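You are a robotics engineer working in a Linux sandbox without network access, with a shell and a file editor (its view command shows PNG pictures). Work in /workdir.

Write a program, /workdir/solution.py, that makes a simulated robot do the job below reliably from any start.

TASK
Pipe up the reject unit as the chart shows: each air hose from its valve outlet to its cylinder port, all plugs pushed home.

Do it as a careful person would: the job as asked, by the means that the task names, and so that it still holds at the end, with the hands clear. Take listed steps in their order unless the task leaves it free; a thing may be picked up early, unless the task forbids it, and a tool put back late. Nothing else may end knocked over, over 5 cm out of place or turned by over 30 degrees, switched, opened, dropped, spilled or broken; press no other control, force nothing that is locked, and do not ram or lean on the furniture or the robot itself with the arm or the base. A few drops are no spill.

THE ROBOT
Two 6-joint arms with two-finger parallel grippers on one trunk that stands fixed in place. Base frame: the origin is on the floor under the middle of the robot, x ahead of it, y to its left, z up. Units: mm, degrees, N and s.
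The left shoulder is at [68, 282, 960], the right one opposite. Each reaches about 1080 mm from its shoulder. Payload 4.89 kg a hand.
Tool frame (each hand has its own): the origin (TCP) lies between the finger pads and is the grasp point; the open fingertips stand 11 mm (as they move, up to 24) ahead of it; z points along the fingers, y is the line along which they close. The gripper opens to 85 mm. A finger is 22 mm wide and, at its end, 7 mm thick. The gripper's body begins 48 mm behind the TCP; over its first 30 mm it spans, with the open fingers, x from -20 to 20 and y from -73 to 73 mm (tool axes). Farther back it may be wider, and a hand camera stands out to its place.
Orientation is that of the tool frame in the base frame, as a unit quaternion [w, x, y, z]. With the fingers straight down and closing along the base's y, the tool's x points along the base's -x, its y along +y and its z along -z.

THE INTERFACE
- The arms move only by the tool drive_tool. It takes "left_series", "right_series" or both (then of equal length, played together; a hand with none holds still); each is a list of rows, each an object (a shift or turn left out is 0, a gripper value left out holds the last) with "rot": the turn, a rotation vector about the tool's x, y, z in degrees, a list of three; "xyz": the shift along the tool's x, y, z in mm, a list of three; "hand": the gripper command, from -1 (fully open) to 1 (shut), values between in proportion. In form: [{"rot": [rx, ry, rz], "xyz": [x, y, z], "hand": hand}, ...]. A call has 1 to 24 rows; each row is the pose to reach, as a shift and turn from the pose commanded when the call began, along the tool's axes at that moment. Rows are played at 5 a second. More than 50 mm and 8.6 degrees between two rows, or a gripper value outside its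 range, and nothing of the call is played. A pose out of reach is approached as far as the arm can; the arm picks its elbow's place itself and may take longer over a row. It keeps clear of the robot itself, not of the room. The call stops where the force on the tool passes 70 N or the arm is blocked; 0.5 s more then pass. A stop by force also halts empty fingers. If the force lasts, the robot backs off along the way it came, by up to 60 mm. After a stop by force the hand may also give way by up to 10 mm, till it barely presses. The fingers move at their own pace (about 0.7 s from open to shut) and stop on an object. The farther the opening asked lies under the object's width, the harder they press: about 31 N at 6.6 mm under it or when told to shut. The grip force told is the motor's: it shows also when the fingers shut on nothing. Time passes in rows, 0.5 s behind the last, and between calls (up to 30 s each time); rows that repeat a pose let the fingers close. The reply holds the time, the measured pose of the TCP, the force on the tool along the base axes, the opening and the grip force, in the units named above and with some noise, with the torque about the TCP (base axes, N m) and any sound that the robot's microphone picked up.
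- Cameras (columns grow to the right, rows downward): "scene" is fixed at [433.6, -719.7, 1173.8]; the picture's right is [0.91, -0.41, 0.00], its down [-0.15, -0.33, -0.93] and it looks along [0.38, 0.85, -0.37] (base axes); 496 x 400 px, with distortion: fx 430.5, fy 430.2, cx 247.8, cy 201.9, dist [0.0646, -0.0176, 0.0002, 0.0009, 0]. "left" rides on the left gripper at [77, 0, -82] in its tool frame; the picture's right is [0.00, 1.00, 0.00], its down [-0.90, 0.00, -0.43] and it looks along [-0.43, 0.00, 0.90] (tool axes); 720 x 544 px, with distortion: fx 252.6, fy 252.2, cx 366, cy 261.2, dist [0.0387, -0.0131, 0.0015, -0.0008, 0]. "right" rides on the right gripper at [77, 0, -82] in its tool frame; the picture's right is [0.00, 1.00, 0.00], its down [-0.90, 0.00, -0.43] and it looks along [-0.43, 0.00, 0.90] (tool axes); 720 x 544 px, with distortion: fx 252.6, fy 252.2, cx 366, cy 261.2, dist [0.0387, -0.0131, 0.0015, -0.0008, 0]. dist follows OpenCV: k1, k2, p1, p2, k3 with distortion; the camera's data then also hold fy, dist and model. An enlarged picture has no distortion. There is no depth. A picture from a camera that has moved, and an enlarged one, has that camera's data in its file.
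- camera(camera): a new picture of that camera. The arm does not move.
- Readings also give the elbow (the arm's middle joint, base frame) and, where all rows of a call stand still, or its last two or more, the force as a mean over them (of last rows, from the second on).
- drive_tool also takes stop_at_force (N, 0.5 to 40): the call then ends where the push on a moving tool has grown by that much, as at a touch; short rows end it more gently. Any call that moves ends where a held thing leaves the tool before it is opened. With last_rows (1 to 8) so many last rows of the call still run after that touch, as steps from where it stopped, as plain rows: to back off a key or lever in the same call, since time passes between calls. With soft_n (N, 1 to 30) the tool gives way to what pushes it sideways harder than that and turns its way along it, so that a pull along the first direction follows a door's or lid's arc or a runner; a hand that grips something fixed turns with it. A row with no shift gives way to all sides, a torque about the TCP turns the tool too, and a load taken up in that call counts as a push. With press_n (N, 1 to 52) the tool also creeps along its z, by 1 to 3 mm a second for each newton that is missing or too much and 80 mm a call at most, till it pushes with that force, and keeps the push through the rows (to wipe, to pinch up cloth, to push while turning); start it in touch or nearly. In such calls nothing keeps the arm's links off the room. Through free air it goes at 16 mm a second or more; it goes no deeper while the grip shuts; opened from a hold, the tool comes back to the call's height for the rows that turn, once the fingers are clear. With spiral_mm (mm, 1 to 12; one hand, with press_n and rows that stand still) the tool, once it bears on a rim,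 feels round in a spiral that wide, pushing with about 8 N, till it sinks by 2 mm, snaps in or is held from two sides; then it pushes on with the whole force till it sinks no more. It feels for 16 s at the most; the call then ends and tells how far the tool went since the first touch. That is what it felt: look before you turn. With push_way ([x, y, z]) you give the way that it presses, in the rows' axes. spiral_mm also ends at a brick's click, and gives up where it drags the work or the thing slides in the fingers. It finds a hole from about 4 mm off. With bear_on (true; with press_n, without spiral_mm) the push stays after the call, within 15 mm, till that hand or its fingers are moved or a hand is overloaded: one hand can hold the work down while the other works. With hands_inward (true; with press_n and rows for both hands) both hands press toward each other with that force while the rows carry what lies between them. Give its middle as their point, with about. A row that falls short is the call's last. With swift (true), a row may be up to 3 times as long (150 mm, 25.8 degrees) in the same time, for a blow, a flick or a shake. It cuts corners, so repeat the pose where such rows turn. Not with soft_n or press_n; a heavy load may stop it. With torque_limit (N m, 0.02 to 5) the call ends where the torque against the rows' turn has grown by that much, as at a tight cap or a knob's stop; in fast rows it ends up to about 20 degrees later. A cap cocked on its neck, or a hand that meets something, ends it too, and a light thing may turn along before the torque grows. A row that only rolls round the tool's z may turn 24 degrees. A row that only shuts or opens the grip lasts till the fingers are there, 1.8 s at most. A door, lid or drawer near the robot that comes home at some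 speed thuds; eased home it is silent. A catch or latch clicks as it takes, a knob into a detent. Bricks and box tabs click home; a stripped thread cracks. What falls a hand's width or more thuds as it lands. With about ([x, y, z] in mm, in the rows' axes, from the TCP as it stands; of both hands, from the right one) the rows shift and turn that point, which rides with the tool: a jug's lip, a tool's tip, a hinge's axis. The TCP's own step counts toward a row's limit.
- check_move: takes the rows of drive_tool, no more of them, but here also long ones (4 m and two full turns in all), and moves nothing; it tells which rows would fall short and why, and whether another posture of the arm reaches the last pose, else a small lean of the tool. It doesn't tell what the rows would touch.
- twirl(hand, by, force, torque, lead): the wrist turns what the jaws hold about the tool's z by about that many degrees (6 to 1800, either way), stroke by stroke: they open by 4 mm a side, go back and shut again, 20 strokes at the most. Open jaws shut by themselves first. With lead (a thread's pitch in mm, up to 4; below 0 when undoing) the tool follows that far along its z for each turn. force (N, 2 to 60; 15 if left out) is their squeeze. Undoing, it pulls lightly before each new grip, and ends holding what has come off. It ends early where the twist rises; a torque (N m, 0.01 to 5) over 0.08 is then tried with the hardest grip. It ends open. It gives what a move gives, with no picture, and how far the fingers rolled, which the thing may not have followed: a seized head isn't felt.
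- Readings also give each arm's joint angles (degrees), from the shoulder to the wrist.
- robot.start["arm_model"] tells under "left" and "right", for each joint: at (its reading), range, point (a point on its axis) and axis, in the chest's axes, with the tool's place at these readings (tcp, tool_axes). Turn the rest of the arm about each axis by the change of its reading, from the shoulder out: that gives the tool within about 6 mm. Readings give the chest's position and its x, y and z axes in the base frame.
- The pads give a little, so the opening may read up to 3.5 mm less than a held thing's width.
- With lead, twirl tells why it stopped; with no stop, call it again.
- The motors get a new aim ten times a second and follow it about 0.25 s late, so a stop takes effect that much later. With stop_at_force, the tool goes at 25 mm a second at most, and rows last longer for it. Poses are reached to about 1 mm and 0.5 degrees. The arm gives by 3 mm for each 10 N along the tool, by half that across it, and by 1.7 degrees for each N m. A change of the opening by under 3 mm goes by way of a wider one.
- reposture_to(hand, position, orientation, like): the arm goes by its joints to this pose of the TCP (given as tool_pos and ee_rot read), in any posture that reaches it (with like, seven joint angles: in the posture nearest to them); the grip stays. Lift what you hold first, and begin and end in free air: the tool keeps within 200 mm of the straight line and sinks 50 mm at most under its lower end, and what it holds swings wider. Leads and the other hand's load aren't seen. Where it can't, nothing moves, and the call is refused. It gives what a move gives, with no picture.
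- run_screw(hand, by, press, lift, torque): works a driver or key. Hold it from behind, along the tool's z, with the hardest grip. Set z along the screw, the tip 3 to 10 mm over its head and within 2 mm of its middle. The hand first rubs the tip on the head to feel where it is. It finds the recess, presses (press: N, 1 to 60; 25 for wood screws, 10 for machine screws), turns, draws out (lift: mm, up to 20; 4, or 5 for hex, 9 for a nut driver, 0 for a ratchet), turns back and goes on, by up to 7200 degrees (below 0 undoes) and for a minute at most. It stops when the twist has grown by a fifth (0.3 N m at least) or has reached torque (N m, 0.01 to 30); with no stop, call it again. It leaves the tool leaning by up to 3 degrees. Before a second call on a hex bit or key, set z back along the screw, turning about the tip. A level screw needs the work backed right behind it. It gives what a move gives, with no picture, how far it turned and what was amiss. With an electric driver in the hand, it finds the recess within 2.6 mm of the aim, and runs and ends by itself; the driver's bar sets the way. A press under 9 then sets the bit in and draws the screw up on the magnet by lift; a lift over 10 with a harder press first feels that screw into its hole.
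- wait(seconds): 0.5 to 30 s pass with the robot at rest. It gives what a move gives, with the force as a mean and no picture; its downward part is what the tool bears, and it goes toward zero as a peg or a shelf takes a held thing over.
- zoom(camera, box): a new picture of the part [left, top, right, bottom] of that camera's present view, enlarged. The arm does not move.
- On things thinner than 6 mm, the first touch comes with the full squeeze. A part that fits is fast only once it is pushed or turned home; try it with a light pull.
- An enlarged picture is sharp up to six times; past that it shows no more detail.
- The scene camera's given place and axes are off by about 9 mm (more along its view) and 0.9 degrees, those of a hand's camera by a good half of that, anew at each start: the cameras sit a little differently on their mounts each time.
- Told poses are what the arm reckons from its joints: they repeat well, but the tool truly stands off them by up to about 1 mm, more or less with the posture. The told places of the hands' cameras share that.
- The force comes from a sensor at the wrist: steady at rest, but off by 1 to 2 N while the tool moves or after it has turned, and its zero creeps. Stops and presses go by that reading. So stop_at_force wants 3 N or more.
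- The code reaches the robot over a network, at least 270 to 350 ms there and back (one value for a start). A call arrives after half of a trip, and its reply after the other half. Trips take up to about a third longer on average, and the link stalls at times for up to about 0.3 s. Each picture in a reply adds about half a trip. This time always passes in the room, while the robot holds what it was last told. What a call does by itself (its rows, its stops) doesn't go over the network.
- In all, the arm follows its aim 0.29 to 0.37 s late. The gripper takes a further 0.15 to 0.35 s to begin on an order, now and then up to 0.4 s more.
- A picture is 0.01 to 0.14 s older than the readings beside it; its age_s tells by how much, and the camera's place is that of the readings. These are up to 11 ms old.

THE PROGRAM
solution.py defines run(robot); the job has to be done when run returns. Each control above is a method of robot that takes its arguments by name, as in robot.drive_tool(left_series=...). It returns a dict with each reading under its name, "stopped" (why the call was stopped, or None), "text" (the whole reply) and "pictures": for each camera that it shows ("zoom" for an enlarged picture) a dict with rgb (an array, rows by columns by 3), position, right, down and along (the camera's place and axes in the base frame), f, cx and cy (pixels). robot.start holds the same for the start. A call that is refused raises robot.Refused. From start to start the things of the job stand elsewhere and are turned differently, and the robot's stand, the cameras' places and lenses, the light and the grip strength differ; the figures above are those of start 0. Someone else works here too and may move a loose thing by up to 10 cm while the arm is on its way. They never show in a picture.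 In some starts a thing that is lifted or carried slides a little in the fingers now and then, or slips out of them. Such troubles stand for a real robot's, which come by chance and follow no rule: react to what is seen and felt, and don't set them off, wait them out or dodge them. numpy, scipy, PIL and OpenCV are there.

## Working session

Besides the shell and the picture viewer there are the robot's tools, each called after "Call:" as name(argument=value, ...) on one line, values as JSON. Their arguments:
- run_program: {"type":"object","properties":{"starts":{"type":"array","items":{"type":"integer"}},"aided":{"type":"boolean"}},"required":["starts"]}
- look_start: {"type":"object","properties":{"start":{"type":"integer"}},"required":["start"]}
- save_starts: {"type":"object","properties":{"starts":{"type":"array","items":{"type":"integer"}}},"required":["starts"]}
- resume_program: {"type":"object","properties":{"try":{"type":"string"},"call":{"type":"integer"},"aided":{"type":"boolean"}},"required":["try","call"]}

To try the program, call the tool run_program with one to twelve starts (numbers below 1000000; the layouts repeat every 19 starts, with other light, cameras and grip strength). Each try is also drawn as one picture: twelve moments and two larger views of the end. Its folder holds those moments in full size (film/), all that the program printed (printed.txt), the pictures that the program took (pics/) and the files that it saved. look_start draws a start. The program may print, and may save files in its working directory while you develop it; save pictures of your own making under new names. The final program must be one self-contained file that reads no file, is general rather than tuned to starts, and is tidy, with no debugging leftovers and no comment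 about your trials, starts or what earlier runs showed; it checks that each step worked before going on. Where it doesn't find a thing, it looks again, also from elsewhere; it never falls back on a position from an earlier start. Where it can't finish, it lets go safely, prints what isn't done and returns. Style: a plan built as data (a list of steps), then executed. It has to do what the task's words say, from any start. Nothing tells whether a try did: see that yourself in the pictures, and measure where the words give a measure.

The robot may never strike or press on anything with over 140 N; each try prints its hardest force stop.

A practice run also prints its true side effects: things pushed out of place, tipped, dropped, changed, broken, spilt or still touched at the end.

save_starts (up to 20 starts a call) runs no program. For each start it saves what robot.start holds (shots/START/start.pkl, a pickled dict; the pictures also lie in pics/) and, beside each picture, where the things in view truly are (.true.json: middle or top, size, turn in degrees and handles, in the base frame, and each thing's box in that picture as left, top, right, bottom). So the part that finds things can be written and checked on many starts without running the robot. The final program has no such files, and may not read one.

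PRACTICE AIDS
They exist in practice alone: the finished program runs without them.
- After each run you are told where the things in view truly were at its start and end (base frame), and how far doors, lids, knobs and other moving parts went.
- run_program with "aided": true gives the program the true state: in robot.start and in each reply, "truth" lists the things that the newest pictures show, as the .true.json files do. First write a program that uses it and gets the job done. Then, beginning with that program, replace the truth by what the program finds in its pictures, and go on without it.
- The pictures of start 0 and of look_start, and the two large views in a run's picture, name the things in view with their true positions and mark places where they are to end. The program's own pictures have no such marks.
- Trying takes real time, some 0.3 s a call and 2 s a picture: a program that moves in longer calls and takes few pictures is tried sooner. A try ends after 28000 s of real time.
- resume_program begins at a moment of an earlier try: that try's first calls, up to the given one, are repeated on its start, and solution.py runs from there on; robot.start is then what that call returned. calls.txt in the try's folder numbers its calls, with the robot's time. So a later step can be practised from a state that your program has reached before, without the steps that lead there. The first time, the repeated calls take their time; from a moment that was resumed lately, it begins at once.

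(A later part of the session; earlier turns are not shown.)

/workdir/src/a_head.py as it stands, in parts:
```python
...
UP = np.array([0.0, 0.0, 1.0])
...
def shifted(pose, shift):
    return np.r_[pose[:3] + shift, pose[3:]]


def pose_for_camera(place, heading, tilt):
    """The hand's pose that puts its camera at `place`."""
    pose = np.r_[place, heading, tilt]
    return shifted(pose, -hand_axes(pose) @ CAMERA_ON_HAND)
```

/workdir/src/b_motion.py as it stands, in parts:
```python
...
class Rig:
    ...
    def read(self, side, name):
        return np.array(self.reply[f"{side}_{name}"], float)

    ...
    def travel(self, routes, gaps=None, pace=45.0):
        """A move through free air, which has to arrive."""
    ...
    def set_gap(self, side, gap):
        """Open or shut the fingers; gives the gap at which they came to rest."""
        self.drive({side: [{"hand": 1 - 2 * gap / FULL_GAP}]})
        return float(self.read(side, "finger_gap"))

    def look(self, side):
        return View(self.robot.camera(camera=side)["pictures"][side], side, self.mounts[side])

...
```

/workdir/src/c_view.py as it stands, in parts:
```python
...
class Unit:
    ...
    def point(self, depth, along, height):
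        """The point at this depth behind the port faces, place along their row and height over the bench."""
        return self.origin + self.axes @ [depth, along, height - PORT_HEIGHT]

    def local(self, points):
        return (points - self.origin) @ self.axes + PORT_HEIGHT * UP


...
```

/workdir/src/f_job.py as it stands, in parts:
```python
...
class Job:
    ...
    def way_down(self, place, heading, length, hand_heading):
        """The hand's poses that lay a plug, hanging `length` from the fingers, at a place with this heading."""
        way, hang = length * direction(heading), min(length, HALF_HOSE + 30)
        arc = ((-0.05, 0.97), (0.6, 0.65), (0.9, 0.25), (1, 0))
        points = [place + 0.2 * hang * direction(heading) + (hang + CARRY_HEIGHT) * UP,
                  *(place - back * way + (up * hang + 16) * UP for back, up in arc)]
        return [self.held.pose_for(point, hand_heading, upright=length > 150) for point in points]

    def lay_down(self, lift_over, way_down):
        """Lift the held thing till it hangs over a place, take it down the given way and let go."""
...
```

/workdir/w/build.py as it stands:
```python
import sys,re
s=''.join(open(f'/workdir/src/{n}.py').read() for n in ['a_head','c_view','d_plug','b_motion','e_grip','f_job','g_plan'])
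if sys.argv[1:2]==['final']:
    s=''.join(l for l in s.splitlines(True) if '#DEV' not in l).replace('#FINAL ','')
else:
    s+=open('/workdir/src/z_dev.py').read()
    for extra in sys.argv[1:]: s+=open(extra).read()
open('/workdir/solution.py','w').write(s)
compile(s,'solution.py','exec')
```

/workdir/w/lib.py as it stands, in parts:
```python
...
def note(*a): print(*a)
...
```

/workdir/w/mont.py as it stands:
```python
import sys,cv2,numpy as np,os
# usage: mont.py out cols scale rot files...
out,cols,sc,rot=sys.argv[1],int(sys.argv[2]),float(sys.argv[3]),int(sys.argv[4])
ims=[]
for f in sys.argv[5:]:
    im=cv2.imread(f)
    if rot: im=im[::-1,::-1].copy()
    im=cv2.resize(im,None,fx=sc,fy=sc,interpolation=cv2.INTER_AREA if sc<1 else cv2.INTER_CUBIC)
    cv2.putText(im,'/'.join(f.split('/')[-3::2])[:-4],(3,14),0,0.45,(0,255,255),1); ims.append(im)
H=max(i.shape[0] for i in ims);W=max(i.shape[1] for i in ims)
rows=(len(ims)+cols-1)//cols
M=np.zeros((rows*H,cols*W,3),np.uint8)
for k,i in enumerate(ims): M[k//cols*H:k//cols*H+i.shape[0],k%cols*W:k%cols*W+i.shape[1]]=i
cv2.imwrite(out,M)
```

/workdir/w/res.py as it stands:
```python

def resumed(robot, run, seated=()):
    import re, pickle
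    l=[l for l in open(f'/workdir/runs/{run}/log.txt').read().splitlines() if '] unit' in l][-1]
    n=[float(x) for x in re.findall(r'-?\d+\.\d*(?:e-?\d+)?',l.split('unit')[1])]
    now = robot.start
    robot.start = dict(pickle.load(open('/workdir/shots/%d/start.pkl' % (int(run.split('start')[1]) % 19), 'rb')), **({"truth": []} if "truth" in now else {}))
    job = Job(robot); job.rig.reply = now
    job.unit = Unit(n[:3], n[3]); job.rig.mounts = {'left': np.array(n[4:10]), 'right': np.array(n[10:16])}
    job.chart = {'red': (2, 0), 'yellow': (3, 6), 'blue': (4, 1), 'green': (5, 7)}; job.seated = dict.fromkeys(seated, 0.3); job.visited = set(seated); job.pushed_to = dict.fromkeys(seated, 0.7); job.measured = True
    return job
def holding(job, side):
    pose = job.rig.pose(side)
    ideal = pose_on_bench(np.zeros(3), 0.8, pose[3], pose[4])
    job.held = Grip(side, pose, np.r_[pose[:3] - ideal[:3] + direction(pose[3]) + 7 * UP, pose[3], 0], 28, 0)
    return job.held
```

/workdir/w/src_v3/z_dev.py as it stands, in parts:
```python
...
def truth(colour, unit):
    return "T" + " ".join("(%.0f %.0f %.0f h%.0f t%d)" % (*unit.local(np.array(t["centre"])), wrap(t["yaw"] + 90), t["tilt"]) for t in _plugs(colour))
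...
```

Call:
run_program(starts=[1,2,3,5,6,7,8,9,10,14,17,18], aided=true)

```text
start 1: the program ran to its end; ended at 229 s after 93 calls; force stops 0; side effects: none; picture: runs/018_start1/film.png
truly, at the start (base frame, mm): red air hose middle [814.0, 198.0, 743.0]; red hose plug middle [798.0, 82.0, 747.0], turned -177.0 degrees; red hose plug middle [842.0, 84.0, 747.0], turned -177.0 degrees; yellow air hose middle [738.0, 246.0, 743.0]; yellow hose plug middle [677.0, 147.0, 747.0], turned 160.0 degrees; yellow hose plug middle [719.0, 132.0, 747.0], turned 160.0 degrees; blue air hose middle [845.0, -149.0, 765.0]; blue hose plug middle [794.0, -53.0, 747.0], turned 21.0 degrees; blue hose plug middle [835.0, -37.0, 747.0], turned 21.0 degrees; green air hose middle [747.0, -317.0, 743.0]; green hose plug middle [696.0, -213.0, 747.0], turned 15.0 degrees; green hose plug middle [739.0, -201.0, 747.0], turned 15.0 degrees
truly, at the end (base frame, mm): red air hose middle [732.0, 411.0, 743.0]; red hose plug middle [779.0, 516.0, 747.0], turned 1.0 degrees; red hose plug middle [724.0, 528.0, 747.0], turned -17.0 degrees; yellow air hose middle [843.0, 414.0, 743.0]; yellow hose plug middle [914.0, 506.0, 747.0], turned -16.0 degrees; yellow hose plug middle [840.0, 539.0, 747.0], turned -15.0 degrees; blue air hose middle [835.0, -393.0, 744.0]; blue hose plug middle [885.0, -449.0, 747.0], turned 149.0 degrees; blue hose plug middle [822.0, -537.0, 747.0], turned 179.0 degrees; green air hose middle [733.0, -409.0, 743.0]; green hose plug middle [794.0, -505.0, 747.0], turned -170.0 degrees; green hose plug middle [729.0, -533.0, 747.0], turned -167.0 degrees

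start 2: the program ran to its end; ended at 195 s after 79 calls; force stops 0; side effects: none; picture: runs/018_start2/film.png
truly, at the start (base frame, mm): red air hose middle [665.0, 224.0, 743.0]; red hose plug middle [678.0, 108.0, 747.0], turned -163.0 degrees; red hose plug middle [719.0, 121.0, 747.0], turned -163.0 degrees; yellow air hose middle [791.0, 358.0, 743.0]; yellow hose plug middle [746.0, 251.0, 747.0], turned 168.0 degrees; yellow hose plug middle [789.0, 242.0, 747.0], turned 168.0 degrees; blue air hose middle [766.0, -161.0, 743.0]; blue hose plug middle [739.0, -48.0, 747.0], turned 1.0 degrees; blue hose plug middle [783.0, -45.0, 747.0], turned 2.0 degrees; green air hose middle [730.0, -262.0, 743.0]; green hose plug middle [679.0, -159.0, 747.0], turned 17.0 degrees; green hose plug middle [720.0, -146.0, 747.0], turned 10.0 degrees
truly, at the end (base frame, mm): red air hose middle [676.0, 412.0, 743.0]; red hose plug middle [724.0, 519.0, 747.0], turned -3.0 degrees; red hose plug middle [651.0, 531.0, 747.0], turned -9.0 degrees; yellow air hose middle [793.0, 414.0, 743.0]; yellow hose plug middle [863.0, 515.0, 747.0], turned -17.0 degrees; yellow hose plug middle [775.0, 535.0, 747.0], turned -9.0 degrees; blue air hose middle [813.0, -415.0, 743.0]; blue hose plug middle [846.0, -512.0, 747.0], turned -179.0 degrees; blue hose plug middle [832.0, -537.0, 747.0], turned -166.0 degrees; green air hose middle [684.0, -407.0, 743.0]; green hose plug middle [742.0, -505.0, 747.0], turned -172.0 degrees; green hose plug middle [677.0, -530.0, 747.0], turned -165.0 degrees

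start 3: the program ran to its end; ended at 189 s after 79 calls; force stops 0; side effects: none; picture: runs/018_start3/film.png
truly, at the start (base frame, mm): red air hose middle [795.0, 238.0, 743.0]; red hose plug middle [745.0, 145.0, 747.0], turned 145.0 degrees; red hose plug middle [780.0, 120.0, 747.0], turned 145.0 degrees; yellow air hose middle [694.0, 176.0, 743.0]; yellow hose plug middle [640.0, 73.0, 747.0], turned 163.0 degrees; yellow hose plug middle [682.0, 60.0, 747.0], turned 163.0 degrees; blue air hose middle [702.0, -214.0, 743.0]; blue hose plug middle [719.0, -99.0, 747.0], turned -19.0 degrees; blue hose plug middle [760.0, -113.0, 747.0], turned -19.0 degrees; green air hose middle [722.0, -339.0, 743.0]; green hose plug middle [648.0, -249.0, 747.0], turned 28.0 degrees; green hose plug middle [687.0, -228.0, 747.0], turned 29.0 degrees
truly, at the end (base frame, mm): red air hose middle [714.0, 409.0, 743.0]; red hose plug middle [802.0, 458.0, 747.0], turned -64.0 degrees; red hose plug middle [795.0, 504.0, 747.0], turned -69.0 degrees; yellow air hose middle [788.0, 413.0, 745.0]; yellow hose plug middle [850.0, 519.0, 747.0], turned -10.0 degrees; yellow hose plug middle [774.0, 528.0, 748.0], turned -19.0 degrees; blue air hose middle [796.0, -411.0, 743.0]; blue hose plug middle [847.0, -517.0, 747.0], turned -178.0 degrees; blue hose plug middle [775.0, -529.0, 747.0], turned -165.0 degrees; green air hose middle [685.0, -409.0, 743.0]; green hose plug middle [755.0, -501.0, 747.0], turned -166.0 degrees; green hose plug middle [681.0, -534.0, 747.0], turned -168.0 degrees

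start 5: the program ran to its end; ended at 187 s after 79 calls; force stops 0; side effects: none; picture: runs/018_start5/film.png
truly, at the start (base frame, mm): red air hose middle [677.0, 75.0, 744.0]; red hose plug middle [623.0, -27.0, 747.0], turned 165.0 degrees; red hose plug middle [664.0, -41.0, 747.0], turned 162.0 degrees; yellow air hose middle [699.0, 137.0, 743.0]; yellow hose plug middle [670.0, 27.0, 747.0], turned 176.0 degrees; yellow hose plug middle [709.0, 20.0, 747.0], turned 172.0 degrees; blue air hose middle [711.0, -244.0, 743.0]; blue hose plug middle [630.0, -160.0, 747.0], turned 35.0 degrees; blue hose plug middle [667.0, -136.0, 747.0], turned 32.0 degrees; green air hose middle [746.0, -368.0, 744.0]; green hose plug middle [671.0, -274.0, 747.0], turned 30.0 degrees; green hose plug middle [727.0, -254.0, 747.0], turned 21.0 degrees
truly, at the end (base frame, mm): red air hose middle [686.0, 311.0, 743.0]; red hose plug middle [736.0, 405.0, 747.0], turned -1.0 degrees; red hose plug middle [679.0, 438.0, 747.0], turned -10.0 degrees; yellow air hose middle [792.0, 313.0, 743.0]; yellow hose plug middle [838.0, 421.0, 747.0], turned -4.0 degrees; yellow hose plug middle [777.0, 431.0, 747.0], turned -12.0 degrees; blue air hose middle [793.0, -512.0, 743.0]; blue hose plug middle [854.0, -609.0, 747.0], turned -175.0 degrees; blue hose plug middle [758.0, -639.0, 747.0], turned 178.0 degrees; green air hose middle [680.0, -506.0, 743.0]; green hose plug middle [741.0, -602.0, 747.0], turned -174.0 degrees; green hose plug middle [667.0, -631.0, 747.0], turned -168.0 degrees

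start 6: the program ran to its end; ended at 192 s after 79 calls; force stops 0; side effects: none; picture: runs/018_start6/film.png
truly, at the start (base frame, mm): red air hose middle [827.0, 194.0, 743.0]; red hose plug middle [790.0, 83.0, 747.0], turned 173.0 degrees; red hose plug middle [834.0, 78.0, 747.0], turned 173.0 degrees; yellow air hose middle [733.0, 312.0, 743.0]; yellow hose plug middle [680.0, 208.0, 747.0], turned 164.0 degrees; yellow hose plug middle [722.0, 196.0, 747.0], turned 164.0 degrees; blue air hose middle [843.0, -184.0, 743.0]; blue hose plug middle [805.0, -74.0, 747.0], turned 8.0 degrees; blue hose plug middle [848.0, -67.0, 747.0], turned 8.0 degrees; green air hose middle [734.0, -286.0, 743.0]; green hose plug middle [707.0, -173.0, 747.0], turned 2.0 degrees; green hose plug middle [752.0, -172.0, 747.0], turned 2.0 degrees
truly, at the end (base frame, mm): red air hose middle [668.0, 511.0, 743.0]; red hose plug middle [792.0, 520.0, 747.0], turned -62.0 degrees; red hose plug middle [714.0, 639.0, 747.0], turned -30.0 degrees; yellow air hose middle [864.0, 390.0, 743.0]; yellow hose plug middle [1024.0, 377.0, 747.0], turned -79.0 degrees; yellow hose plug middle [829.0, 541.0, 747.0], turned -5.0 degrees; blue air hose middle [868.0, -415.0, 743.0]; blue hose plug middle [917.0, -507.0, 747.0], turned -166.0 degrees; blue hose plug middle [899.0, -537.0, 747.0], turned -158.0 degrees; green air hose middle [730.0, -409.0, 743.0]; green hose plug middle [784.0, -507.0, 747.0], turned -175.0 degrees; green hose plug middle [716.0, -533.0, 747.0], turned -169.0 degrees; hose chart middle [1087.0, -23.0, 873.0], turned -90.0 degrees

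start 7: the program ran to its end; ended at 188 s after 79 calls; force stops 0; side effects: none; picture: runs/018_start7/film.png
truly, at the start (base frame, mm): red air hose middle [834.0, 270.0, 743.0]; red hose plug middle [779.0, 169.0, 747.0], turned 160.0 degrees; red hose plug middle [819.0, 154.0, 747.0], turned 160.0 degrees; yellow air hose middle [727.0, 180.0, 743.0]; yellow hose plug middle [732.0, 63.0, 747.0], turned -167.0 degrees; yellow hose plug middle [774.0, 73.0, 747.0], turned -167.0 degrees; blue air hose middle [741.0, -183.0, 743.0]; blue hose plug middle [661.0, -93.0, 747.0], turned 16.0 degrees; blue hose plug middle [703.0, -82.0, 747.0], turned 16.0 degrees; green air hose middle [714.0, -346.0, 743.0]; green hose plug middle [699.0, -231.0, 747.0], turned -3.0 degrees; green hose plug middle [743.0, -234.0, 747.0], turned -3.0 degrees
truly, at the end (base frame, mm): red air hose middle [750.0, 411.0, 743.0]; red hose plug middle [823.0, 493.0, 747.0], turned -25.0 degrees; red hose plug middle [765.0, 537.0, 747.0], turned -15.0 degrees; yellow air hose middle [833.0, 417.0, 744.0]; yellow hose plug middle [884.0, 522.0, 747.0], turned -5.0 degrees; yellow hose plug middle [815.0, 536.0, 747.0], turned -11.0 degrees; blue air hose middle [863.0, -410.0, 743.0]; blue hose plug middle [911.0, -502.0, 747.0], turned 163.0 degrees; blue hose plug middle [858.0, -530.0, 747.0], turned 173.0 degrees; green air hose middle [732.0, -411.0, 743.0]; green hose plug middle [781.0, -516.0, 747.0], turned -178.0 degrees; green hose plug middle [717.0, -531.0, 747.0], turned -168.0 degrees; hose chart middle [1110.0, 98.0, 873.0], turned -98.0 degrees

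start 8: the program ran to its end; ended at 187 s after 79 calls; force stops 0; side effects: none; picture: runs/018_start8/film.png
truly, at the start (base frame, mm): red air hose middle [838.0, 294.0, 743.0]; red hose plug middle [797.0, 185.0, 747.0], turned 170.0 degrees; red hose plug middle [840.0, 177.0, 747.0], turned 170.0 degrees; yellow air hose middle [689.0, 308.0, 743.0]; yellow hose plug middle [682.0, 192.0, 747.0], turned -173.0 degrees; yellow hose plug middle [725.0, 197.0, 747.0], turned -173.0 degrees; blue air hose middle [801.0, -275.0, 743.0]; blue hose plug middle [764.0, -165.0, 747.0], turned 7.0 degrees; blue hose plug middle [808.0, -159.0, 747.0], turned 7.0 degrees; green air hose middle [724.0, -276.0, 743.0]; green hose plug middle [659.0, -180.0, 747.0], turned 23.0 degrees; green hose plug middle [700.0, -163.0, 747.0], turned 23.0 degrees
truly, at the end (base frame, mm): red air hose middle [832.0, 338.0, 747.0]; red hose plug middle [897.0, 451.0, 747.0], turned -11.0 degrees; red hose plug middle [779.0, 447.0, 747.0], turned -6.0 degrees; yellow air hose middle [718.0, 369.0, 743.0]; yellow hose plug middle [774.0, 476.0, 747.0], turned -19.0 degrees; yellow hose plug middle [711.0, 483.0, 747.0], turned -9.0 degrees; blue air hose middle [844.0, -465.0, 743.0]; blue hose plug middle [897.0, -568.0, 747.0], turned -174.0 degrees; blue hose plug middle [825.0, -587.0, 747.0], turned -171.0 degrees; green air hose middle [731.0, -459.0, 743.0]; green hose plug middle [787.0, -555.0, 747.0], turned -176.0 degrees; green hose plug middle [718.0, -585.0, 747.0], turned -171.0 degrees; hose chart middle [1087.0, -140.0, 873.0], turned -90.0 degrees

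start 9: the program ran to its end; ended at 180 s after 79 calls; force stops 0; side effects: none; picture: runs/018_start9/film.png
truly, at the start (base frame, mm): red air hose middle [808.0, 336.0, 743.0]; red hose plug middle [744.0, 241.0, 747.0], turned 151.0 degrees; red hose plug middle [782.0, 220.0, 747.0], turned 151.0 degrees; yellow air hose middle [650.0, 228.0, 743.0]; yellow hose plug middle [689.0, 119.0, 747.0], turned -149.0 degrees; yellow hose plug middle [727.0, 141.0, 747.0], turned -149.0 degrees; blue air hose middle [674.0, -150.0, 743.0]; blue hose plug middle [701.0, -36.0, 747.0], turned -25.0 degrees; blue hose plug middle [742.0, -55.0, 747.0], turned -25.0 degrees; green air hose middle [651.0, -259.0, 744.0]; green hose plug middle [674.0, -144.0, 747.0], turned -20.0 degrees; green hose plug middle [714.0, -162.0, 747.0], turned -22.0 degrees
truly, at the end (base frame, mm): red air hose middle [681.0, 412.0, 743.0]; red hose plug middle [739.0, 507.0, 747.0], turned -14.0 degrees; red hose plug middle [678.0, 536.0, 747.0], turned -19.0 degrees; yellow air hose middle [794.0, 413.0, 743.0]; yellow hose plug middle [849.0, 515.0, 747.0], turned -10.0 degrees; yellow hose plug middle [789.0, 532.0, 747.0], turned -15.0 degrees; blue air hose middle [797.0, -414.0, 743.0]; blue hose plug middle [853.0, -520.0, 747.0], turned -173.0 degrees; blue hose plug middle [782.0, -530.0, 747.0], turned -164.0 degrees; green air hose middle [680.0, -411.0, 743.0]; green hose plug middle [730.0, -517.0, 747.0], turned -175.0 degrees; green hose plug middle [656.0, -530.0, 747.0], turned -172.0 degrees

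start 10: the program ran to its end; ended at 179 s after 78 calls; force stops 0; side effects: none; picture: runs/018_start10/film.png
truly, at the start (base frame, mm): red air hose middle [759.0, 271.0, 743.0]; red hose plug middle [716.0, 163.0, 747.0], turned 169.0 degrees; red hose plug middle [759.0, 154.0, 747.0], turned 169.0 degrees; yellow air hose middle [581.0, 312.0, 742.0]; yellow hose plug middle [609.0, 199.0, 747.0], turned -154.0 degrees; yellow hose plug middle [649.0, 218.0, 747.0], turned -154.0 degrees; blue air hose middle [787.0, -192.0, 743.0]; blue hose plug middle [747.0, -83.0, 747.0], turned 9.0 degrees; blue hose plug middle [790.0, -76.0, 747.0], turned 9.0 degrees; green air hose middle [782.0, -312.0, 744.0]; green hose plug middle [754.0, -200.0, 747.0], turned 3.0 degrees; green hose plug middle [798.0, -197.0, 747.0], turned 3.0 degrees
truly, at the end (base frame, mm): red air hose middle [673.0, 418.0, 743.0]; red hose plug middle [748.0, 501.0, 747.0], turned -19.0 degrees; red hose plug middle [663.0, 550.0, 747.0], turned -1.0 degrees; yellow air hose middle [811.0, 433.0, 743.0]; yellow hose plug middle [945.0, 488.0, 747.0], turned -52.0 degrees; yellow hose plug middle [760.0, 566.0, 747.0], turned 5.0 degrees; blue air hose middle [814.0, -413.0, 743.0]; blue hose plug middle [862.0, -511.0, 747.0], turned -172.0 degrees; blue hose plug middle [826.0, -534.0, 747.0], turned -169.0 degrees; green air hose middle [679.0, -407.0, 743.0]; green hose plug middle [736.0, -501.0, 747.0], turned -178.0 degrees; green hose plug middle [659.0, -534.0, 747.0], turned -172.0 degrees; hose chart middle [1068.0, -54.0, 873.0], turned -84.0 degrees

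start 14: the program ran to its end; ended at 190 s after 79 calls; force stops 0; side effects: none; picture: runs/018_start14/film.png
truly, at the start (base frame, mm): red air hose middle [582.0, 187.0, 742.0]; red hose plug middle [606.0, 72.0, 747.0], turned -157.0 degrees; red hose plug middle [646.0, 90.0, 747.0], turned -157.0 degrees; yellow air hose middle [782.0, 236.0, 743.0]; yellow hose plug middle [733.0, 132.0, 747.0], turned 164.0 degrees; yellow hose plug middle [775.0, 118.0, 747.0], turned 164.0 degrees; blue air hose middle [630.0, -192.0, 744.0]; blue hose plug middle [644.0, -79.0, 747.0], turned -23.0 degrees; blue hose plug middle [688.0, -89.0, 747.0], turned -17.0 degrees; green air hose middle [601.0, -260.0, 745.0]; green hose plug middle [646.0, -154.0, 747.0], turned -34.0 degrees; green hose plug middle [685.0, -177.0, 747.0], turned -33.0 degrees
truly, at the end (base frame, mm): red air hose middle [670.0, 423.0, 743.0]; red hose plug middle [708.0, 541.0, 747.0], turned -10.0 degrees; red hose plug middle [647.0, 532.0, 747.0], turned -6.0 degrees; yellow air hose middle [795.0, 414.0, 743.0]; yellow hose plug middle [876.0, 509.0, 747.0], turned -16.0 degrees; yellow hose plug middle [759.0, 538.0, 747.0], turned -1.0 degrees; blue air hose middle [798.0, -410.0, 743.0]; blue hose plug middle [857.0, -504.0, 747.0], turned -177.0 degrees; blue hose plug middle [785.0, -538.0, 747.0], turned -170.0 degrees; green air hose middle [677.0, -411.0, 743.0]; green hose plug middle [725.0, -522.0, 747.0], turned -174.0 degrees; green hose plug middle [653.0, -526.0, 747.0], turned -170.0 degrees; hose chart middle [1065.0, 37.0, 873.0], turned -99.0 degrees

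start 17: the program ran to its end; ended at 187 s after 79 calls; force stops 0; side effects: none; picture: runs/018_start17/film.png
truly, at the start (base frame, mm): red air hose middle [802.0, 323.0, 743.0]; red hose plug middle [748.0, 221.0, 747.0], turned 160.0 degrees; red hose plug middle [788.0, 206.0, 747.0], turned 160.0 degrees; yellow air hose middle [645.0, 352.0, 743.0]; yellow hose plug middle [636.0, 236.0, 747.0], turned -173.0 degrees; yellow hose plug middle [680.0, 242.0, 747.0], turned -173.0 degrees; blue air hose middle [657.0, -191.0, 743.0]; blue hose plug middle [644.0, -75.0, 747.0], turned -5.0 degrees; blue hose plug middle [688.0, -78.0, 747.0], turned -5.0 degrees; green air hose middle [707.0, -257.0, 743.0]; green hose plug middle [701.0, -141.0, 747.0], turned -8.0 degrees; green hose plug middle [745.0, -147.0, 747.0], turned -8.0 degrees
truly, at the end (base frame, mm): red air hose middle [676.0, 413.0, 743.0]; red hose plug middle [725.0, 525.0, 747.0], turned -8.0 degrees; red hose plug middle [646.0, 528.0, 747.0], turned -12.0 degrees; yellow air hose middle [778.0, 444.0, 743.0]; yellow hose plug middle [837.0, 550.0, 747.0], turned -18.0 degrees; yellow hose plug middle [775.0, 559.0, 747.0], turned -13.0 degrees; blue air hose middle [795.0, -412.0, 744.0]; blue hose plug middle [853.0, -512.0, 747.0], turned -174.0 degrees; blue hose plug middle [780.0, -535.0, 747.0], turned -166.0 degrees; green air hose middle [717.0, -409.0, 743.0]; green hose plug middle [828.0, -493.0, 747.0], turned -144.0 degrees; green hose plug middle [674.0, -533.0, 747.0], turned -174.0 degrees; hose chart middle [1044.0, -11.0, 873.0], turned -92.0 degrees

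start 18: the program ran to its end; ended at 192 s after 79 calls; force stops 0; side effects: none; picture: runs/018_start18/film.png
truly, at the start (base frame, mm): red air hose middle [698.0, 174.0, 746.0]; red hose plug middle [742.0, 68.0, 747.0], turned -146.0 degrees; red hose plug middle [779.0, 93.0, 747.0], turned -146.0 degrees; yellow air hose middle [688.0, 278.0, 743.0]; yellow hose plug middle [637.0, 173.0, 747.0], turned 165.0 degrees; yellow hose plug middle [679.0, 162.0, 747.0], turned 165.0 degrees; blue air hose middle [629.0, -177.0, 743.0]; blue hose plug middle [648.0, -62.0, 747.0], turned -20.0 degrees; blue hose plug middle [689.0, -77.0, 747.0], turned -20.0 degrees; green air hose middle [782.0, -248.0, 743.0]; green hose plug middle [758.0, -135.0, 747.0], turned 1.0 degrees; green hose plug middle [802.0, -134.0, 747.0], turned 1.0 degrees
truly, at the end (base frame, mm): red air hose middle [678.0, 407.0, 743.0]; red hose plug middle [714.0, 517.0, 747.0], turned -1.0 degrees; red hose plug middle [654.0, 521.0, 747.0], turned -4.0 degrees; yellow air hose middle [790.0, 415.0, 743.0]; yellow hose plug middle [846.0, 520.0, 747.0], turned -8.0 degrees; yellow hose plug middle [771.0, 535.0, 747.0], turned -7.0 degrees; blue air hose middle [793.0, -413.0, 743.0]; blue hose plug middle [842.0, -521.0, 747.0], turned -177.0 degrees; blue hose plug middle [774.0, -530.0, 747.0], turned -166.0 degrees; green air hose middle [682.0, -408.0, 743.0]; green hose plug middle [741.0, -507.0, 747.0], turned -176.0 degrees; green hose plug middle [667.0, -531.0, 747.0], turned -166.0 degrees
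```

```bash
cd /workdir; python3 w/maps.py 018_start6@:5 018_start3@-1: 018_start10@:2 018_start17@-1: 018_start8@-2: 018_start2@-1:; for s in 6 3 10 17 8; do echo $s; grep -h '\] hose\|\] stow\|!!\|route.*-' runs/018_start$s/log.txt | cut -c1-110 | sed 's/^\[[^]]*\]//' | tr -s ' ' | paste -sd'|'; done
```

```text
6
 hose yellow left [-117. 392.9] [1.3 0. ] 28.0 29| stow yellow -141 275 [ -0. 535.] 165 200| hose green right [-127.7 -367.7] [-9.3 0. ] 28.0 31| stow green -133 -267 [-115. -535.] -165 200| hose red left [-27.1 276.9] [ 4.6 15. ] 28.0 29| stow red -41 156 [-115. 535.] 165 200| hose blue right [ -17.4 -267.1] [-20.6 25. ] 20.0 19| stow blue -28 -143 [ 0. -535.] -165 200
3
 hose green right [ -57.2 -411.5] [3.4 0. ] 28.0 31| stow green -104 -313 [-115. -535.] -165 200| hose red left [-18.2 321.3] [15.5 15. ] 28.0 27| stow red -29 198 [-115. 535.] 165 203| hose blue right [-116.6 -301.1] [-4.7 0. ] 28.0 29| stow blue -92 -180 [ -0. -535.] -165 200| hose yellow left [-97.9 256. ] [-18. 0.] 28.0 31| stow yellow -130 139 [ 0. 535.] 165 200
10
 hose green right [ -26.7 -393.5] [-7.2 0. ] 28.0 31| stow green -32 -277 [-115. -535.] -165 200| hose yellow left [-267.3 387.3] [18.3 0. ] 28.0 31| stow yellow -213 272 [ 0. 565.] 165 200| hose red left [-57.3 346.2] [47.3 0. ] 28.0 32| stow red -61 234 [-115. 535.] 165 200| hose blue right [ -17. -276.7] [-4.4 15. ] 28.0 26| stow blue -33 -157 [ -0. -535.] -165 200
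17
 hose yellow left [-178.1 434.2] [-0.3 0. ] 28.0 32| stow yellow -164 315 [ 0. 565.] 165 200| hose red left [ 22.4 398.5] [-42.4 0. ] 20.0 21| stow red -23 276 [-115. 535.] 165 200| hose green right [-117.3 -337.8] [-16.9 0. ] 28.0 31| stow green -100 -218 [-115. -535.] -165 200| hose blue right [-167.7 -275.3] [-8. 0.] 28.0 30| stow blue -155 -154 [ -0. -535.] -165 200
8
 hose yellow left [-189.2 439.2] [6.3 0. ] 28.0 31| stow yellow -170 318 [-115. 535.] 165 200| hose red left [ -9. 426.5] [-12.8 0. ] 28.0 30| stow red -31 312 [ 0. 535.] 165 200| hose green right [-107.5 -301.7] [11.5 0. ] 28.0 31| stow green -152 -191 [-115. -535.] -165 200| hose blue right [ -47.4 -309.5] [8.7 0. ] 28.0 29| stow blue -67 -189 [ -0. -535.] -165 200
```

View /workdir/w/m.png

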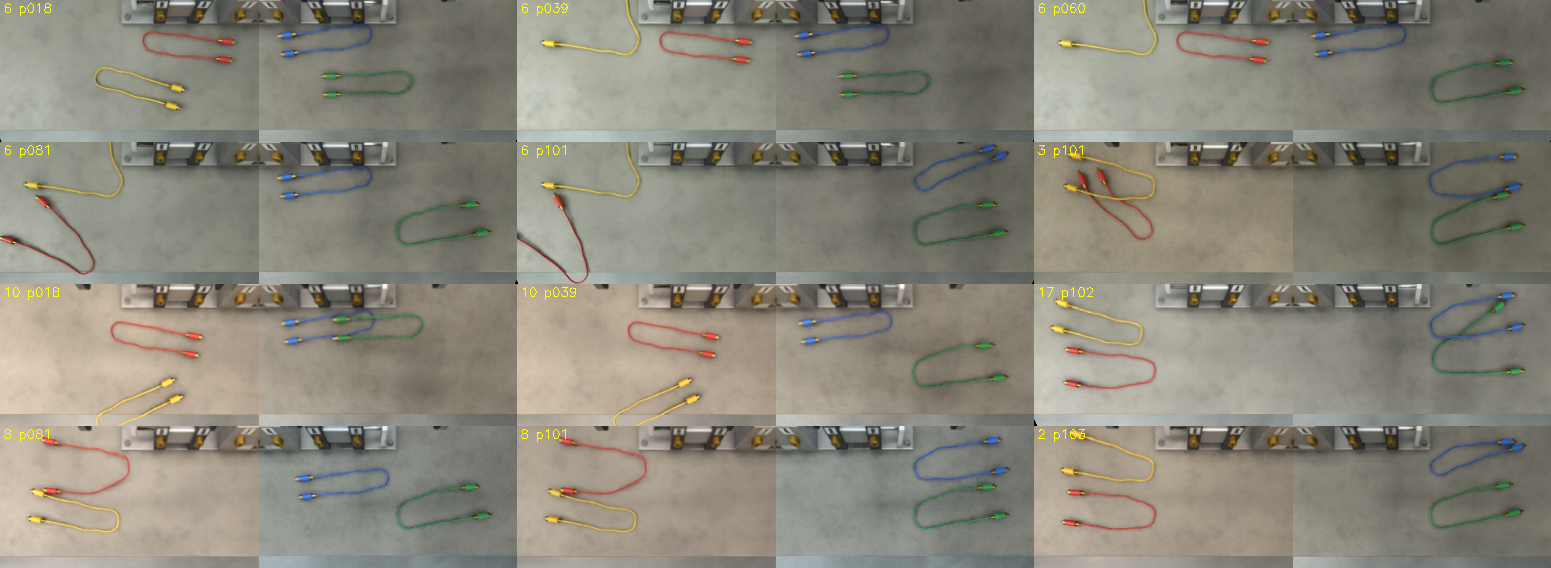

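```bash
cd /workdir; grep 'stow\|room' runs/018_start6/log.txt | cut -c1-30; cat > w/x1.py <<'E'

def _run(robot):
    job = resumed(robot, '018_start6')
    rig = job.rig
    pose = rig.pose('left')
    g = holding(job, 'left')
    def show(tag):
        note(tag, job.unit.local(rig.pose('left')[:3]).round(), rig.pose('left')[3:].round(), rig.read('left', 'finger_gap'), truth('red', job.unit))
    drive = rig.drive
    def d(series, **o):
        r = drive(series, **o); show('d'); return r
    rig.drive = d
    lane = np.r_[job.unit.point(-115, 535, 7), 80, 0]
    job.lay_down(np.array([812, 80, 747.]), job.way_down(lane[:3], lane[3], 200, 165))
    rig.drive = drive
    rig.travel({'left': [pose_for_camera(job.unit.point(-130, 450, 300), 165, 15)]})
    for k in range(6):
        rig.look('left'); show('w'); robot.wait(seconds=2)
E
python3 w/build.py w/res.py w/x1.py
```

```text
[15 t20 p018] room ['T(-73 82 
[22 t36 p020] stow yellow -141
[31 t62 p039] room ['T(-73 82 
[38 t78 p042] stow green -133 
[47 t104 p060] room ['T(-73 82
[54 t121 p063] stow red -41 15
[63 t147 p081] room ['T(-71 51
[70 t165 p084] stow blue -28 -
[79 t191 p101] room ['T(-70 51
```

Call:
resume_program(try="018_start6", call=54, aided=true)

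```text
start 6: the program ran to its end; ended at 163 s after 18 calls; force stops 0; side effects: none; picture: runs/019_start6/film.png
truly, at the start (base frame, mm): red air hose middle [827.0, 194.0, 743.0]; red hose plug middle [790.0, 83.0, 747.0], turned 173.0 degrees; red hose plug middle [834.0, 78.0, 747.0], turned 173.0 degrees; yellow air hose middle [733.0, 312.0, 743.0]; yellow hose plug middle [680.0, 208.0, 747.0], turned 164.0 degrees; yellow hose plug middle [722.0, 196.0, 747.0], turned 164.0 degrees; blue air hose middle [843.0, -184.0, 743.0]; blue hose plug middle [805.0, -74.0, 747.0], turned 8.0 degrees; blue hose plug middle [848.0, -67.0, 747.0], turned 8.0 degrees; green air hose middle [734.0, -286.0, 743.0]; green hose plug middle [707.0, -173.0, 747.0], turned 2.0 degrees; green hose plug middle [752.0, -172.0, 747.0], turned 2.0 degrees
truly, at the end (base frame, mm): red air hose middle [749.0, 413.0, 743.0]; red hose plug middle [799.0, 506.0, 747.0], turned -11.0 degrees; red hose plug middle [773.0, 534.0, 747.0], turned -18.0 degrees; yellow air hose middle [864.0, 390.0, 743.0]; yellow hose plug middle [829.0, 541.0, 747.0], turned -5.0 degrees; blue air hose middle [843.0, -184.0, 743.0]; blue hose plug middle [805.0, -74.0, 747.0], turned 8.0 degrees; blue hose plug middle [848.0, -67.0, 747.0], turned 8.0 degrees; green air hose middle [730.0, -409.0, 743.0]; green hose plug middle [784.0, -507.0, 747.0], turned -175.0 degrees; green hose plug middle [716.0, -533.0, 747.0], turned -169.0 degrees
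```

```bash
cd /workdir; cat runs/019_start6/log.txt; grep room runs/018_start6/log.txt | tail -2 | cut -c1-130
```

```text
[0 t0 p] route [0. 0. 0. 0. 0. 0. 0. 0.]
[1 t126 p] d [-93. 127. 308.] [20. 14.] 2.7 T
[2 t131 p] d [-106.  559.  307.] [160.   0.] 2.4 T
[3 t136 p] d [-147.  338.   44.] [165.   0.] 2.4 T
[4 t138 p] d [-148.  338.   44.] [165.   0.] 26.4 T
[5 t140 p] d [-147.  338.   89.] [165.   0.] 26.4 T
[7 t142 p079] w [-224.  475.  239.] [165.  15.] 26.4 T(-63 505 7 h79 t90) (-89 533 7 h72 t90)
[9 t146 p082] w [-224.  475.  239.] [165.  15.] 26.4 T(-63 505 7 h79 t90) (-89 533 7 h72 t90)
[11 t149 p084] w [-224.  475.  239.] [165.  15.] 26.4 T(-63 505 7 h79 t90) (-89 533 7 h72 t90)
[13 t152 p086] w [-224.  475.  239.] [165.  15.] 26.4 T(-63 505 7 h79 t90) (-89 533 7 h72 t90)
[15 t156 p089] w [-224.  475.  239.] [165.  15.] 26.4 T(-63 505 7 h79 t90) (-89 533 7 h72 t90)
[17 t160 p091] w [-224.  475.  239.] [165.  15.] 26.4 T(-63 505 7 h79 t90) (-89 533 7 h72 t90)
[18 t163 p091] real 49 cpu 1
[63 t147 p081] room ['T(-71 516 7 h47 t90) (-162 603 7 h69 t90)', 'T(162 376 7 h11 t90) (-33 540 7 h85 t90)', 'T(-80 -508 7 h-85 t
[79 t191 p101] room ['T(-70 519 7 h28 t90) (-148 638 7 h60 t90)', 'T(162 376 7 h11 t90) (-33 540 7 h85 t90)', 'T(-80 -508 7 h-85 t
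```

```bash
cd /workdir; cat > w/x1.py <<'E'

def _run(robot):
    job = resumed(robot, '018_start6')
    rig = job.rig
    rig.headings['left'] = 160
    def show(tag):
        rig.look('left')
        note(tag, job.unit.local(rig.pose('left')[:3]).round(), rig.read('left', 'finger_gap'), truth('red', job.unit))
    show('held'); robot.wait(seconds=1); show('held')
    rig.set_gap('left', 26); show('open')
    rig.travel({'left': [shifted(rig.pose('left'), 60 * UP)]}); show('up')
    rig.travel({'left': [pose_for_camera(job.unit.point(-130, 450, 230), 165, 15)]})
    for k in range(6):
        show('w'); robot.wait(seconds=1)
E
python3 w/build.py w/res.py w/x1.py
```

```text
(no output)
```

Call:
resume_program(try="018_start6", call=57, aided=true)

```text
start 6: the program ran to its end; ended at 161 s after 20 calls; force stops 0; side effects: none; picture: runs/020_start6/film.png
truly, at the start (base frame, mm): red air hose middle [827.0, 194.0, 743.0]; red hose plug middle [790.0, 83.0, 747.0], turned 173.0 degrees; red hose plug middle [834.0, 78.0, 747.0], turned 173.0 degrees; yellow air hose middle [733.0, 312.0, 743.0]; yellow hose plug middle [680.0, 208.0, 747.0], turned 164.0 degrees; yellow hose plug middle [722.0, 196.0, 747.0], turned 164.0 degrees; blue air hose middle [843.0, -184.0, 743.0]; blue hose plug middle [805.0, -74.0, 747.0], turned 8.0 degrees; blue hose plug middle [848.0, -67.0, 747.0], turned 8.0 degrees; green air hose middle [734.0, -286.0, 743.0]; green hose plug middle [707.0, -173.0, 747.0], turned 2.0 degrees; green hose plug middle [752.0, -172.0, 747.0], turned 2.0 degrees
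truly, at the end (base frame, mm): red air hose middle [671.0, 515.0, 743.0]; red hose plug middle [793.0, 522.0, 747.0], turned -63.0 degrees; red hose plug middle [725.0, 640.0, 747.0], turned -33.0 degrees; yellow air hose middle [864.0, 390.0, 743.0]; yellow hose plug middle [829.0, 541.0, 747.0], turned -5.0 degrees; blue air hose middle [843.0, -184.0, 743.0]; blue hose plug middle [805.0, -74.0, 747.0], turned 8.0 degrees; blue hose plug middle [848.0, -67.0, 747.0], turned 8.0 degrees; green air hose middle [730.0, -409.0, 743.0]; green hose plug middle [784.0, -507.0, 747.0], turned -175.0 degrees; green hose plug middle [716.0, -533.0, 747.0], turned -169.0 degrees
```

```bash
cd /workdir; cat runs/020_start6/log.txt; python3 w/mont.py w/a.png 3 0.7 0 $(ls runs/020_start6/pics/*left.png | sed -n '1p;3p;5p')
```

```text
[1 t0 p077] held [-147.  337.   45.] 2.4 T(-74 505 7 h84 t90) (-126 543 7 h92 t90)
[3 t138 p079] held [-147.  337.   45.] 2.4 T(-74 505 7 h84 t90) (-126 543 7 h92 t90)
[5 t140 p081] open [-147.  337.   45.] 26.4 T(-73 507 7 h83 t90) (-139 532 7 h81 t90)
[7 t143 p083] up [-147.  337.  105.] 26.4 T(-73 509 7 h79 t90) (-145 548 7 h84 t90)
[9 t145 p086] w [-222.  475.  170.] 26.4 T(-72 514 7 h62 t90) (-150 569 7 h75 t90)
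[11 t148 p088] w [-222.  475.  170.] 26.4 T(-71 516 7 h54 t90) (-152 588 7 h70 t90)
[13 t150 p090] w [-222.  475.  170.] 26.4 T(-71 518 7 h44 t90) (-151 607 7 h65 t90)
[15 t153 p093] w [-222.  475.  170.] 26.4 T(-69 520 7 h32 t90) (-146 627 7 h61 t90)
[17 t155 p095] w [-222.  475.  170.] 26.4 T(-69 521 7 h27 t90) (-137 639 7 h57 t90)
[19 t158 p097] w [-222.  475.  170.] 26.4 T(-69 521 7 h27 t90) (-137 639 7 h57 t90)
[20 t160 p097] real 45 cpu 1
```

View /workdir/w/a.png

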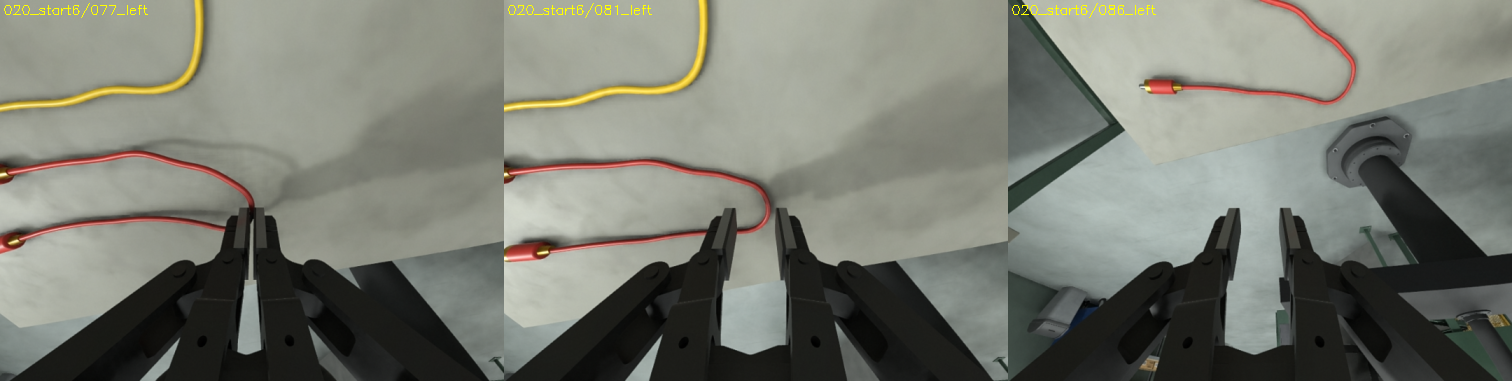

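```bash
cd /workdir; cat > w/x1.py <<'E'

def _run(robot):
    job = resumed(robot, '018_start6')
    rig = job.rig
    rig.headings['left'] = 160
    def show(tag):
        rig.look('left')
        note(tag, job.unit.local(rig.pose('left')[:3]).round(), rig.pose('left')[3], rig.read('left', 'finger_gap'), truth('yellow', job.unit))
    for k in range(5): show('held')
    if rig.pose('left')[2] < 820:
        rig.set_gap('left', 26); show('open')
        rig.travel({'left': [shifted(rig.pose('left'), 120 * UP)]}); show('up')
E
python3 w/build.py w/res.py w/x1.py
```

```text
(no output)
```

Call:
resume_program(try="018_start6", call=24, aided=true)

```text
start 6: the program ran to its end; ended at 49 s after 5 calls; force stops 0; side effects: yellow hose is still touched; picture: runs/021_start6/film.png
truly, at the start (base frame, mm): red air hose middle [827.0, 194.0, 743.0]; red hose plug middle [790.0, 83.0, 747.0], turned 173.0 degrees; red hose plug middle [834.0, 78.0, 747.0], turned 173.0 degrees; yellow air hose middle [733.0, 312.0, 743.0]; yellow hose plug middle [680.0, 208.0, 747.0], turned 164.0 degrees; yellow hose plug middle [722.0, 196.0, 747.0], turned 164.0 degrees; blue air hose middle [843.0, -184.0, 743.0]; blue hose plug middle [805.0, -74.0, 747.0], turned 8.0 degrees; blue hose plug middle [848.0, -67.0, 747.0], turned 8.0 degrees; green air hose middle [734.0, -286.0, 743.0]; green hose plug middle [707.0, -173.0, 747.0], turned 2.0 degrees; green hose plug middle [752.0, -172.0, 747.0], turned 2.0 degrees
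truly, at the end (base frame, mm): red air hose middle [827.0, 194.0, 743.0]; red hose plug middle [790.0, 83.0, 747.0], turned 173.0 degrees; red hose plug middle [834.0, 78.0, 747.0], turned 173.0 degrees; yellow air hose middle [863.0, 555.0, 942.0]; yellow hose plug middle [903.0, 546.0, 837.0], turned -18.0 degrees; yellow hose plug middle [835.0, 549.0, 821.0], turned -22.0 degrees; blue air hose middle [843.0, -184.0, 743.0]; blue hose plug middle [805.0, -74.0, 747.0], turned 8.0 degrees; blue hose plug middle [848.0, -67.0, 747.0], turned 8.0 degrees; green air hose middle [734.0, -286.0, 743.0]; green hose plug middle [707.0, -173.0, 747.0], turned 2.0 degrees; green hose plug middle [752.0, -172.0, 747.0], turned 2.0 degrees
```

Call:
resume_program(try="018_start6", call=25, aided=true)

```text
start 6: the program ran to its end; ended at 59 s after 9 calls; force stops 0; side effects: none; picture: runs/022_start6/film.png
truly, at the start (base frame, mm): red air hose middle [827.0, 194.0, 743.0]; red hose plug middle [790.0, 83.0, 747.0], turned 173.0 degrees; red hose plug middle [834.0, 78.0, 747.0], turned 173.0 degrees; yellow air hose middle [733.0, 312.0, 743.0]; yellow hose plug middle [680.0, 208.0, 747.0], turned 164.0 degrees; yellow hose plug middle [722.0, 196.0, 747.0], turned 164.0 degrees; blue air hose middle [843.0, -184.0, 743.0]; blue hose plug middle [805.0, -74.0, 747.0], turned 8.0 degrees; blue hose plug middle [848.0, -67.0, 747.0], turned 8.0 degrees; green air hose middle [734.0, -286.0, 743.0]; green hose plug middle [707.0, -173.0, 747.0], turned 2.0 degrees; green hose plug middle [752.0, -172.0, 747.0], turned 2.0 degrees
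truly, at the end (base frame, mm): red air hose middle [827.0, 194.0, 743.0]; red hose plug middle [790.0, 83.0, 747.0], turned 173.0 degrees; red hose plug middle [834.0, 78.0, 747.0], turned 173.0 degrees; yellow air hose middle [863.0, 393.0, 743.0]; yellow hose plug middle [1023.0, 381.0, 747.0], turned -84.0 degrees; yellow hose plug middle [829.0, 541.0, 747.0], turned -6.0 degrees; blue air hose middle [843.0, -184.0, 743.0]; blue hose plug middle [805.0, -74.0, 747.0], turned 8.0 degrees; blue hose plug middle [848.0, -67.0, 747.0], turned 8.0 degrees; green air hose middle [734.0, -286.0, 743.0]; green hose plug middle [707.0, -173.0, 747.0], turned 2.0 degrees; green hose plug middle [752.0, -172.0, 747.0], turned 2.0 degrees; hose chart middle [1087.0, -23.0, 873.0], turned -90.0 degrees
```

```bash
cd /workdir; cat runs/021_start6/log.txt runs/022_start6/log.txt; python3 w/mont.py w/a.png 3 0.7 0 $(ls runs/021_start6/pics/*left.png | sed -n '1p') $(ls runs/022_start6/pics/*left.png | sed -n '1p;7p')
```

```text
[1 t0 p032] held [ -0. 560. 305.] 158.79590413471882 3.3 T(25 551 96 h69 t3) (-19 604 84 h69 t8)
[2 t0 p034] held [ -0. 560. 305.] 158.79590413471882 3.3 T(43 539 97 h73 t6) (-27 535 83 h68 t12)
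[3 t0 p035] held [ -0. 560. 305.] 158.79590413471882 3.3 T(29 556 96 h70 t1) (-23 602 83 h69 t8)
[4 t0 p036] held [ -0. 560. 305.] 158.79590413471882 3.3 T(32 534 97 h72 t6) (-20 543 82 h67 t9)
[5 t0 p037] held [ -0. 560. 305.] 158.79590413471882 3.3 T(39 561 97 h70 t3) (-28 595 82 h69 t6)
[5 t0 p037] real 12 cpu 1
[1 t0 p035] held [-33. 338.  41.] 164.82597251045985 3.3 T(161 382 7 h6 t90) (-33 540 7 h83 t90)
[2 t0 p036] held [-33. 338.  41.] 164.82597251045985 3.3 T(161 382 7 h6 t90) (-33 540 7 h83 t90)
[3 t0 p037] held [-33. 338.  41.] 164.82597251045985 3.3 T(161 382 7 h6 t90) (-33 540 7 h83 t90)
[4 t0 p038] held [-33. 338.  41.] 164.82597251045985 3.3 T(161 382 7 h6 t90) (-33 540 7 h83 t90)
[5 t0 p039] held [-33. 338.  41.] 164.82597251045985 3.3 T(161 382 7 h6 t90) (-33 540 7 h83 t90)
[7 t55 p041] open [-33. 338.  41.] 164.82597251045985 26.4 T(161 380 7 h6 t90) (-33 540 7 h84 t90)
[9 t58 p044] up [-33. 338. 161.] 164.82597251045985 26.4 T(161 380 7 h6 t90) (-33 540 7 h84 t90)
[9 t58 p044] real 20 cpu 1
```

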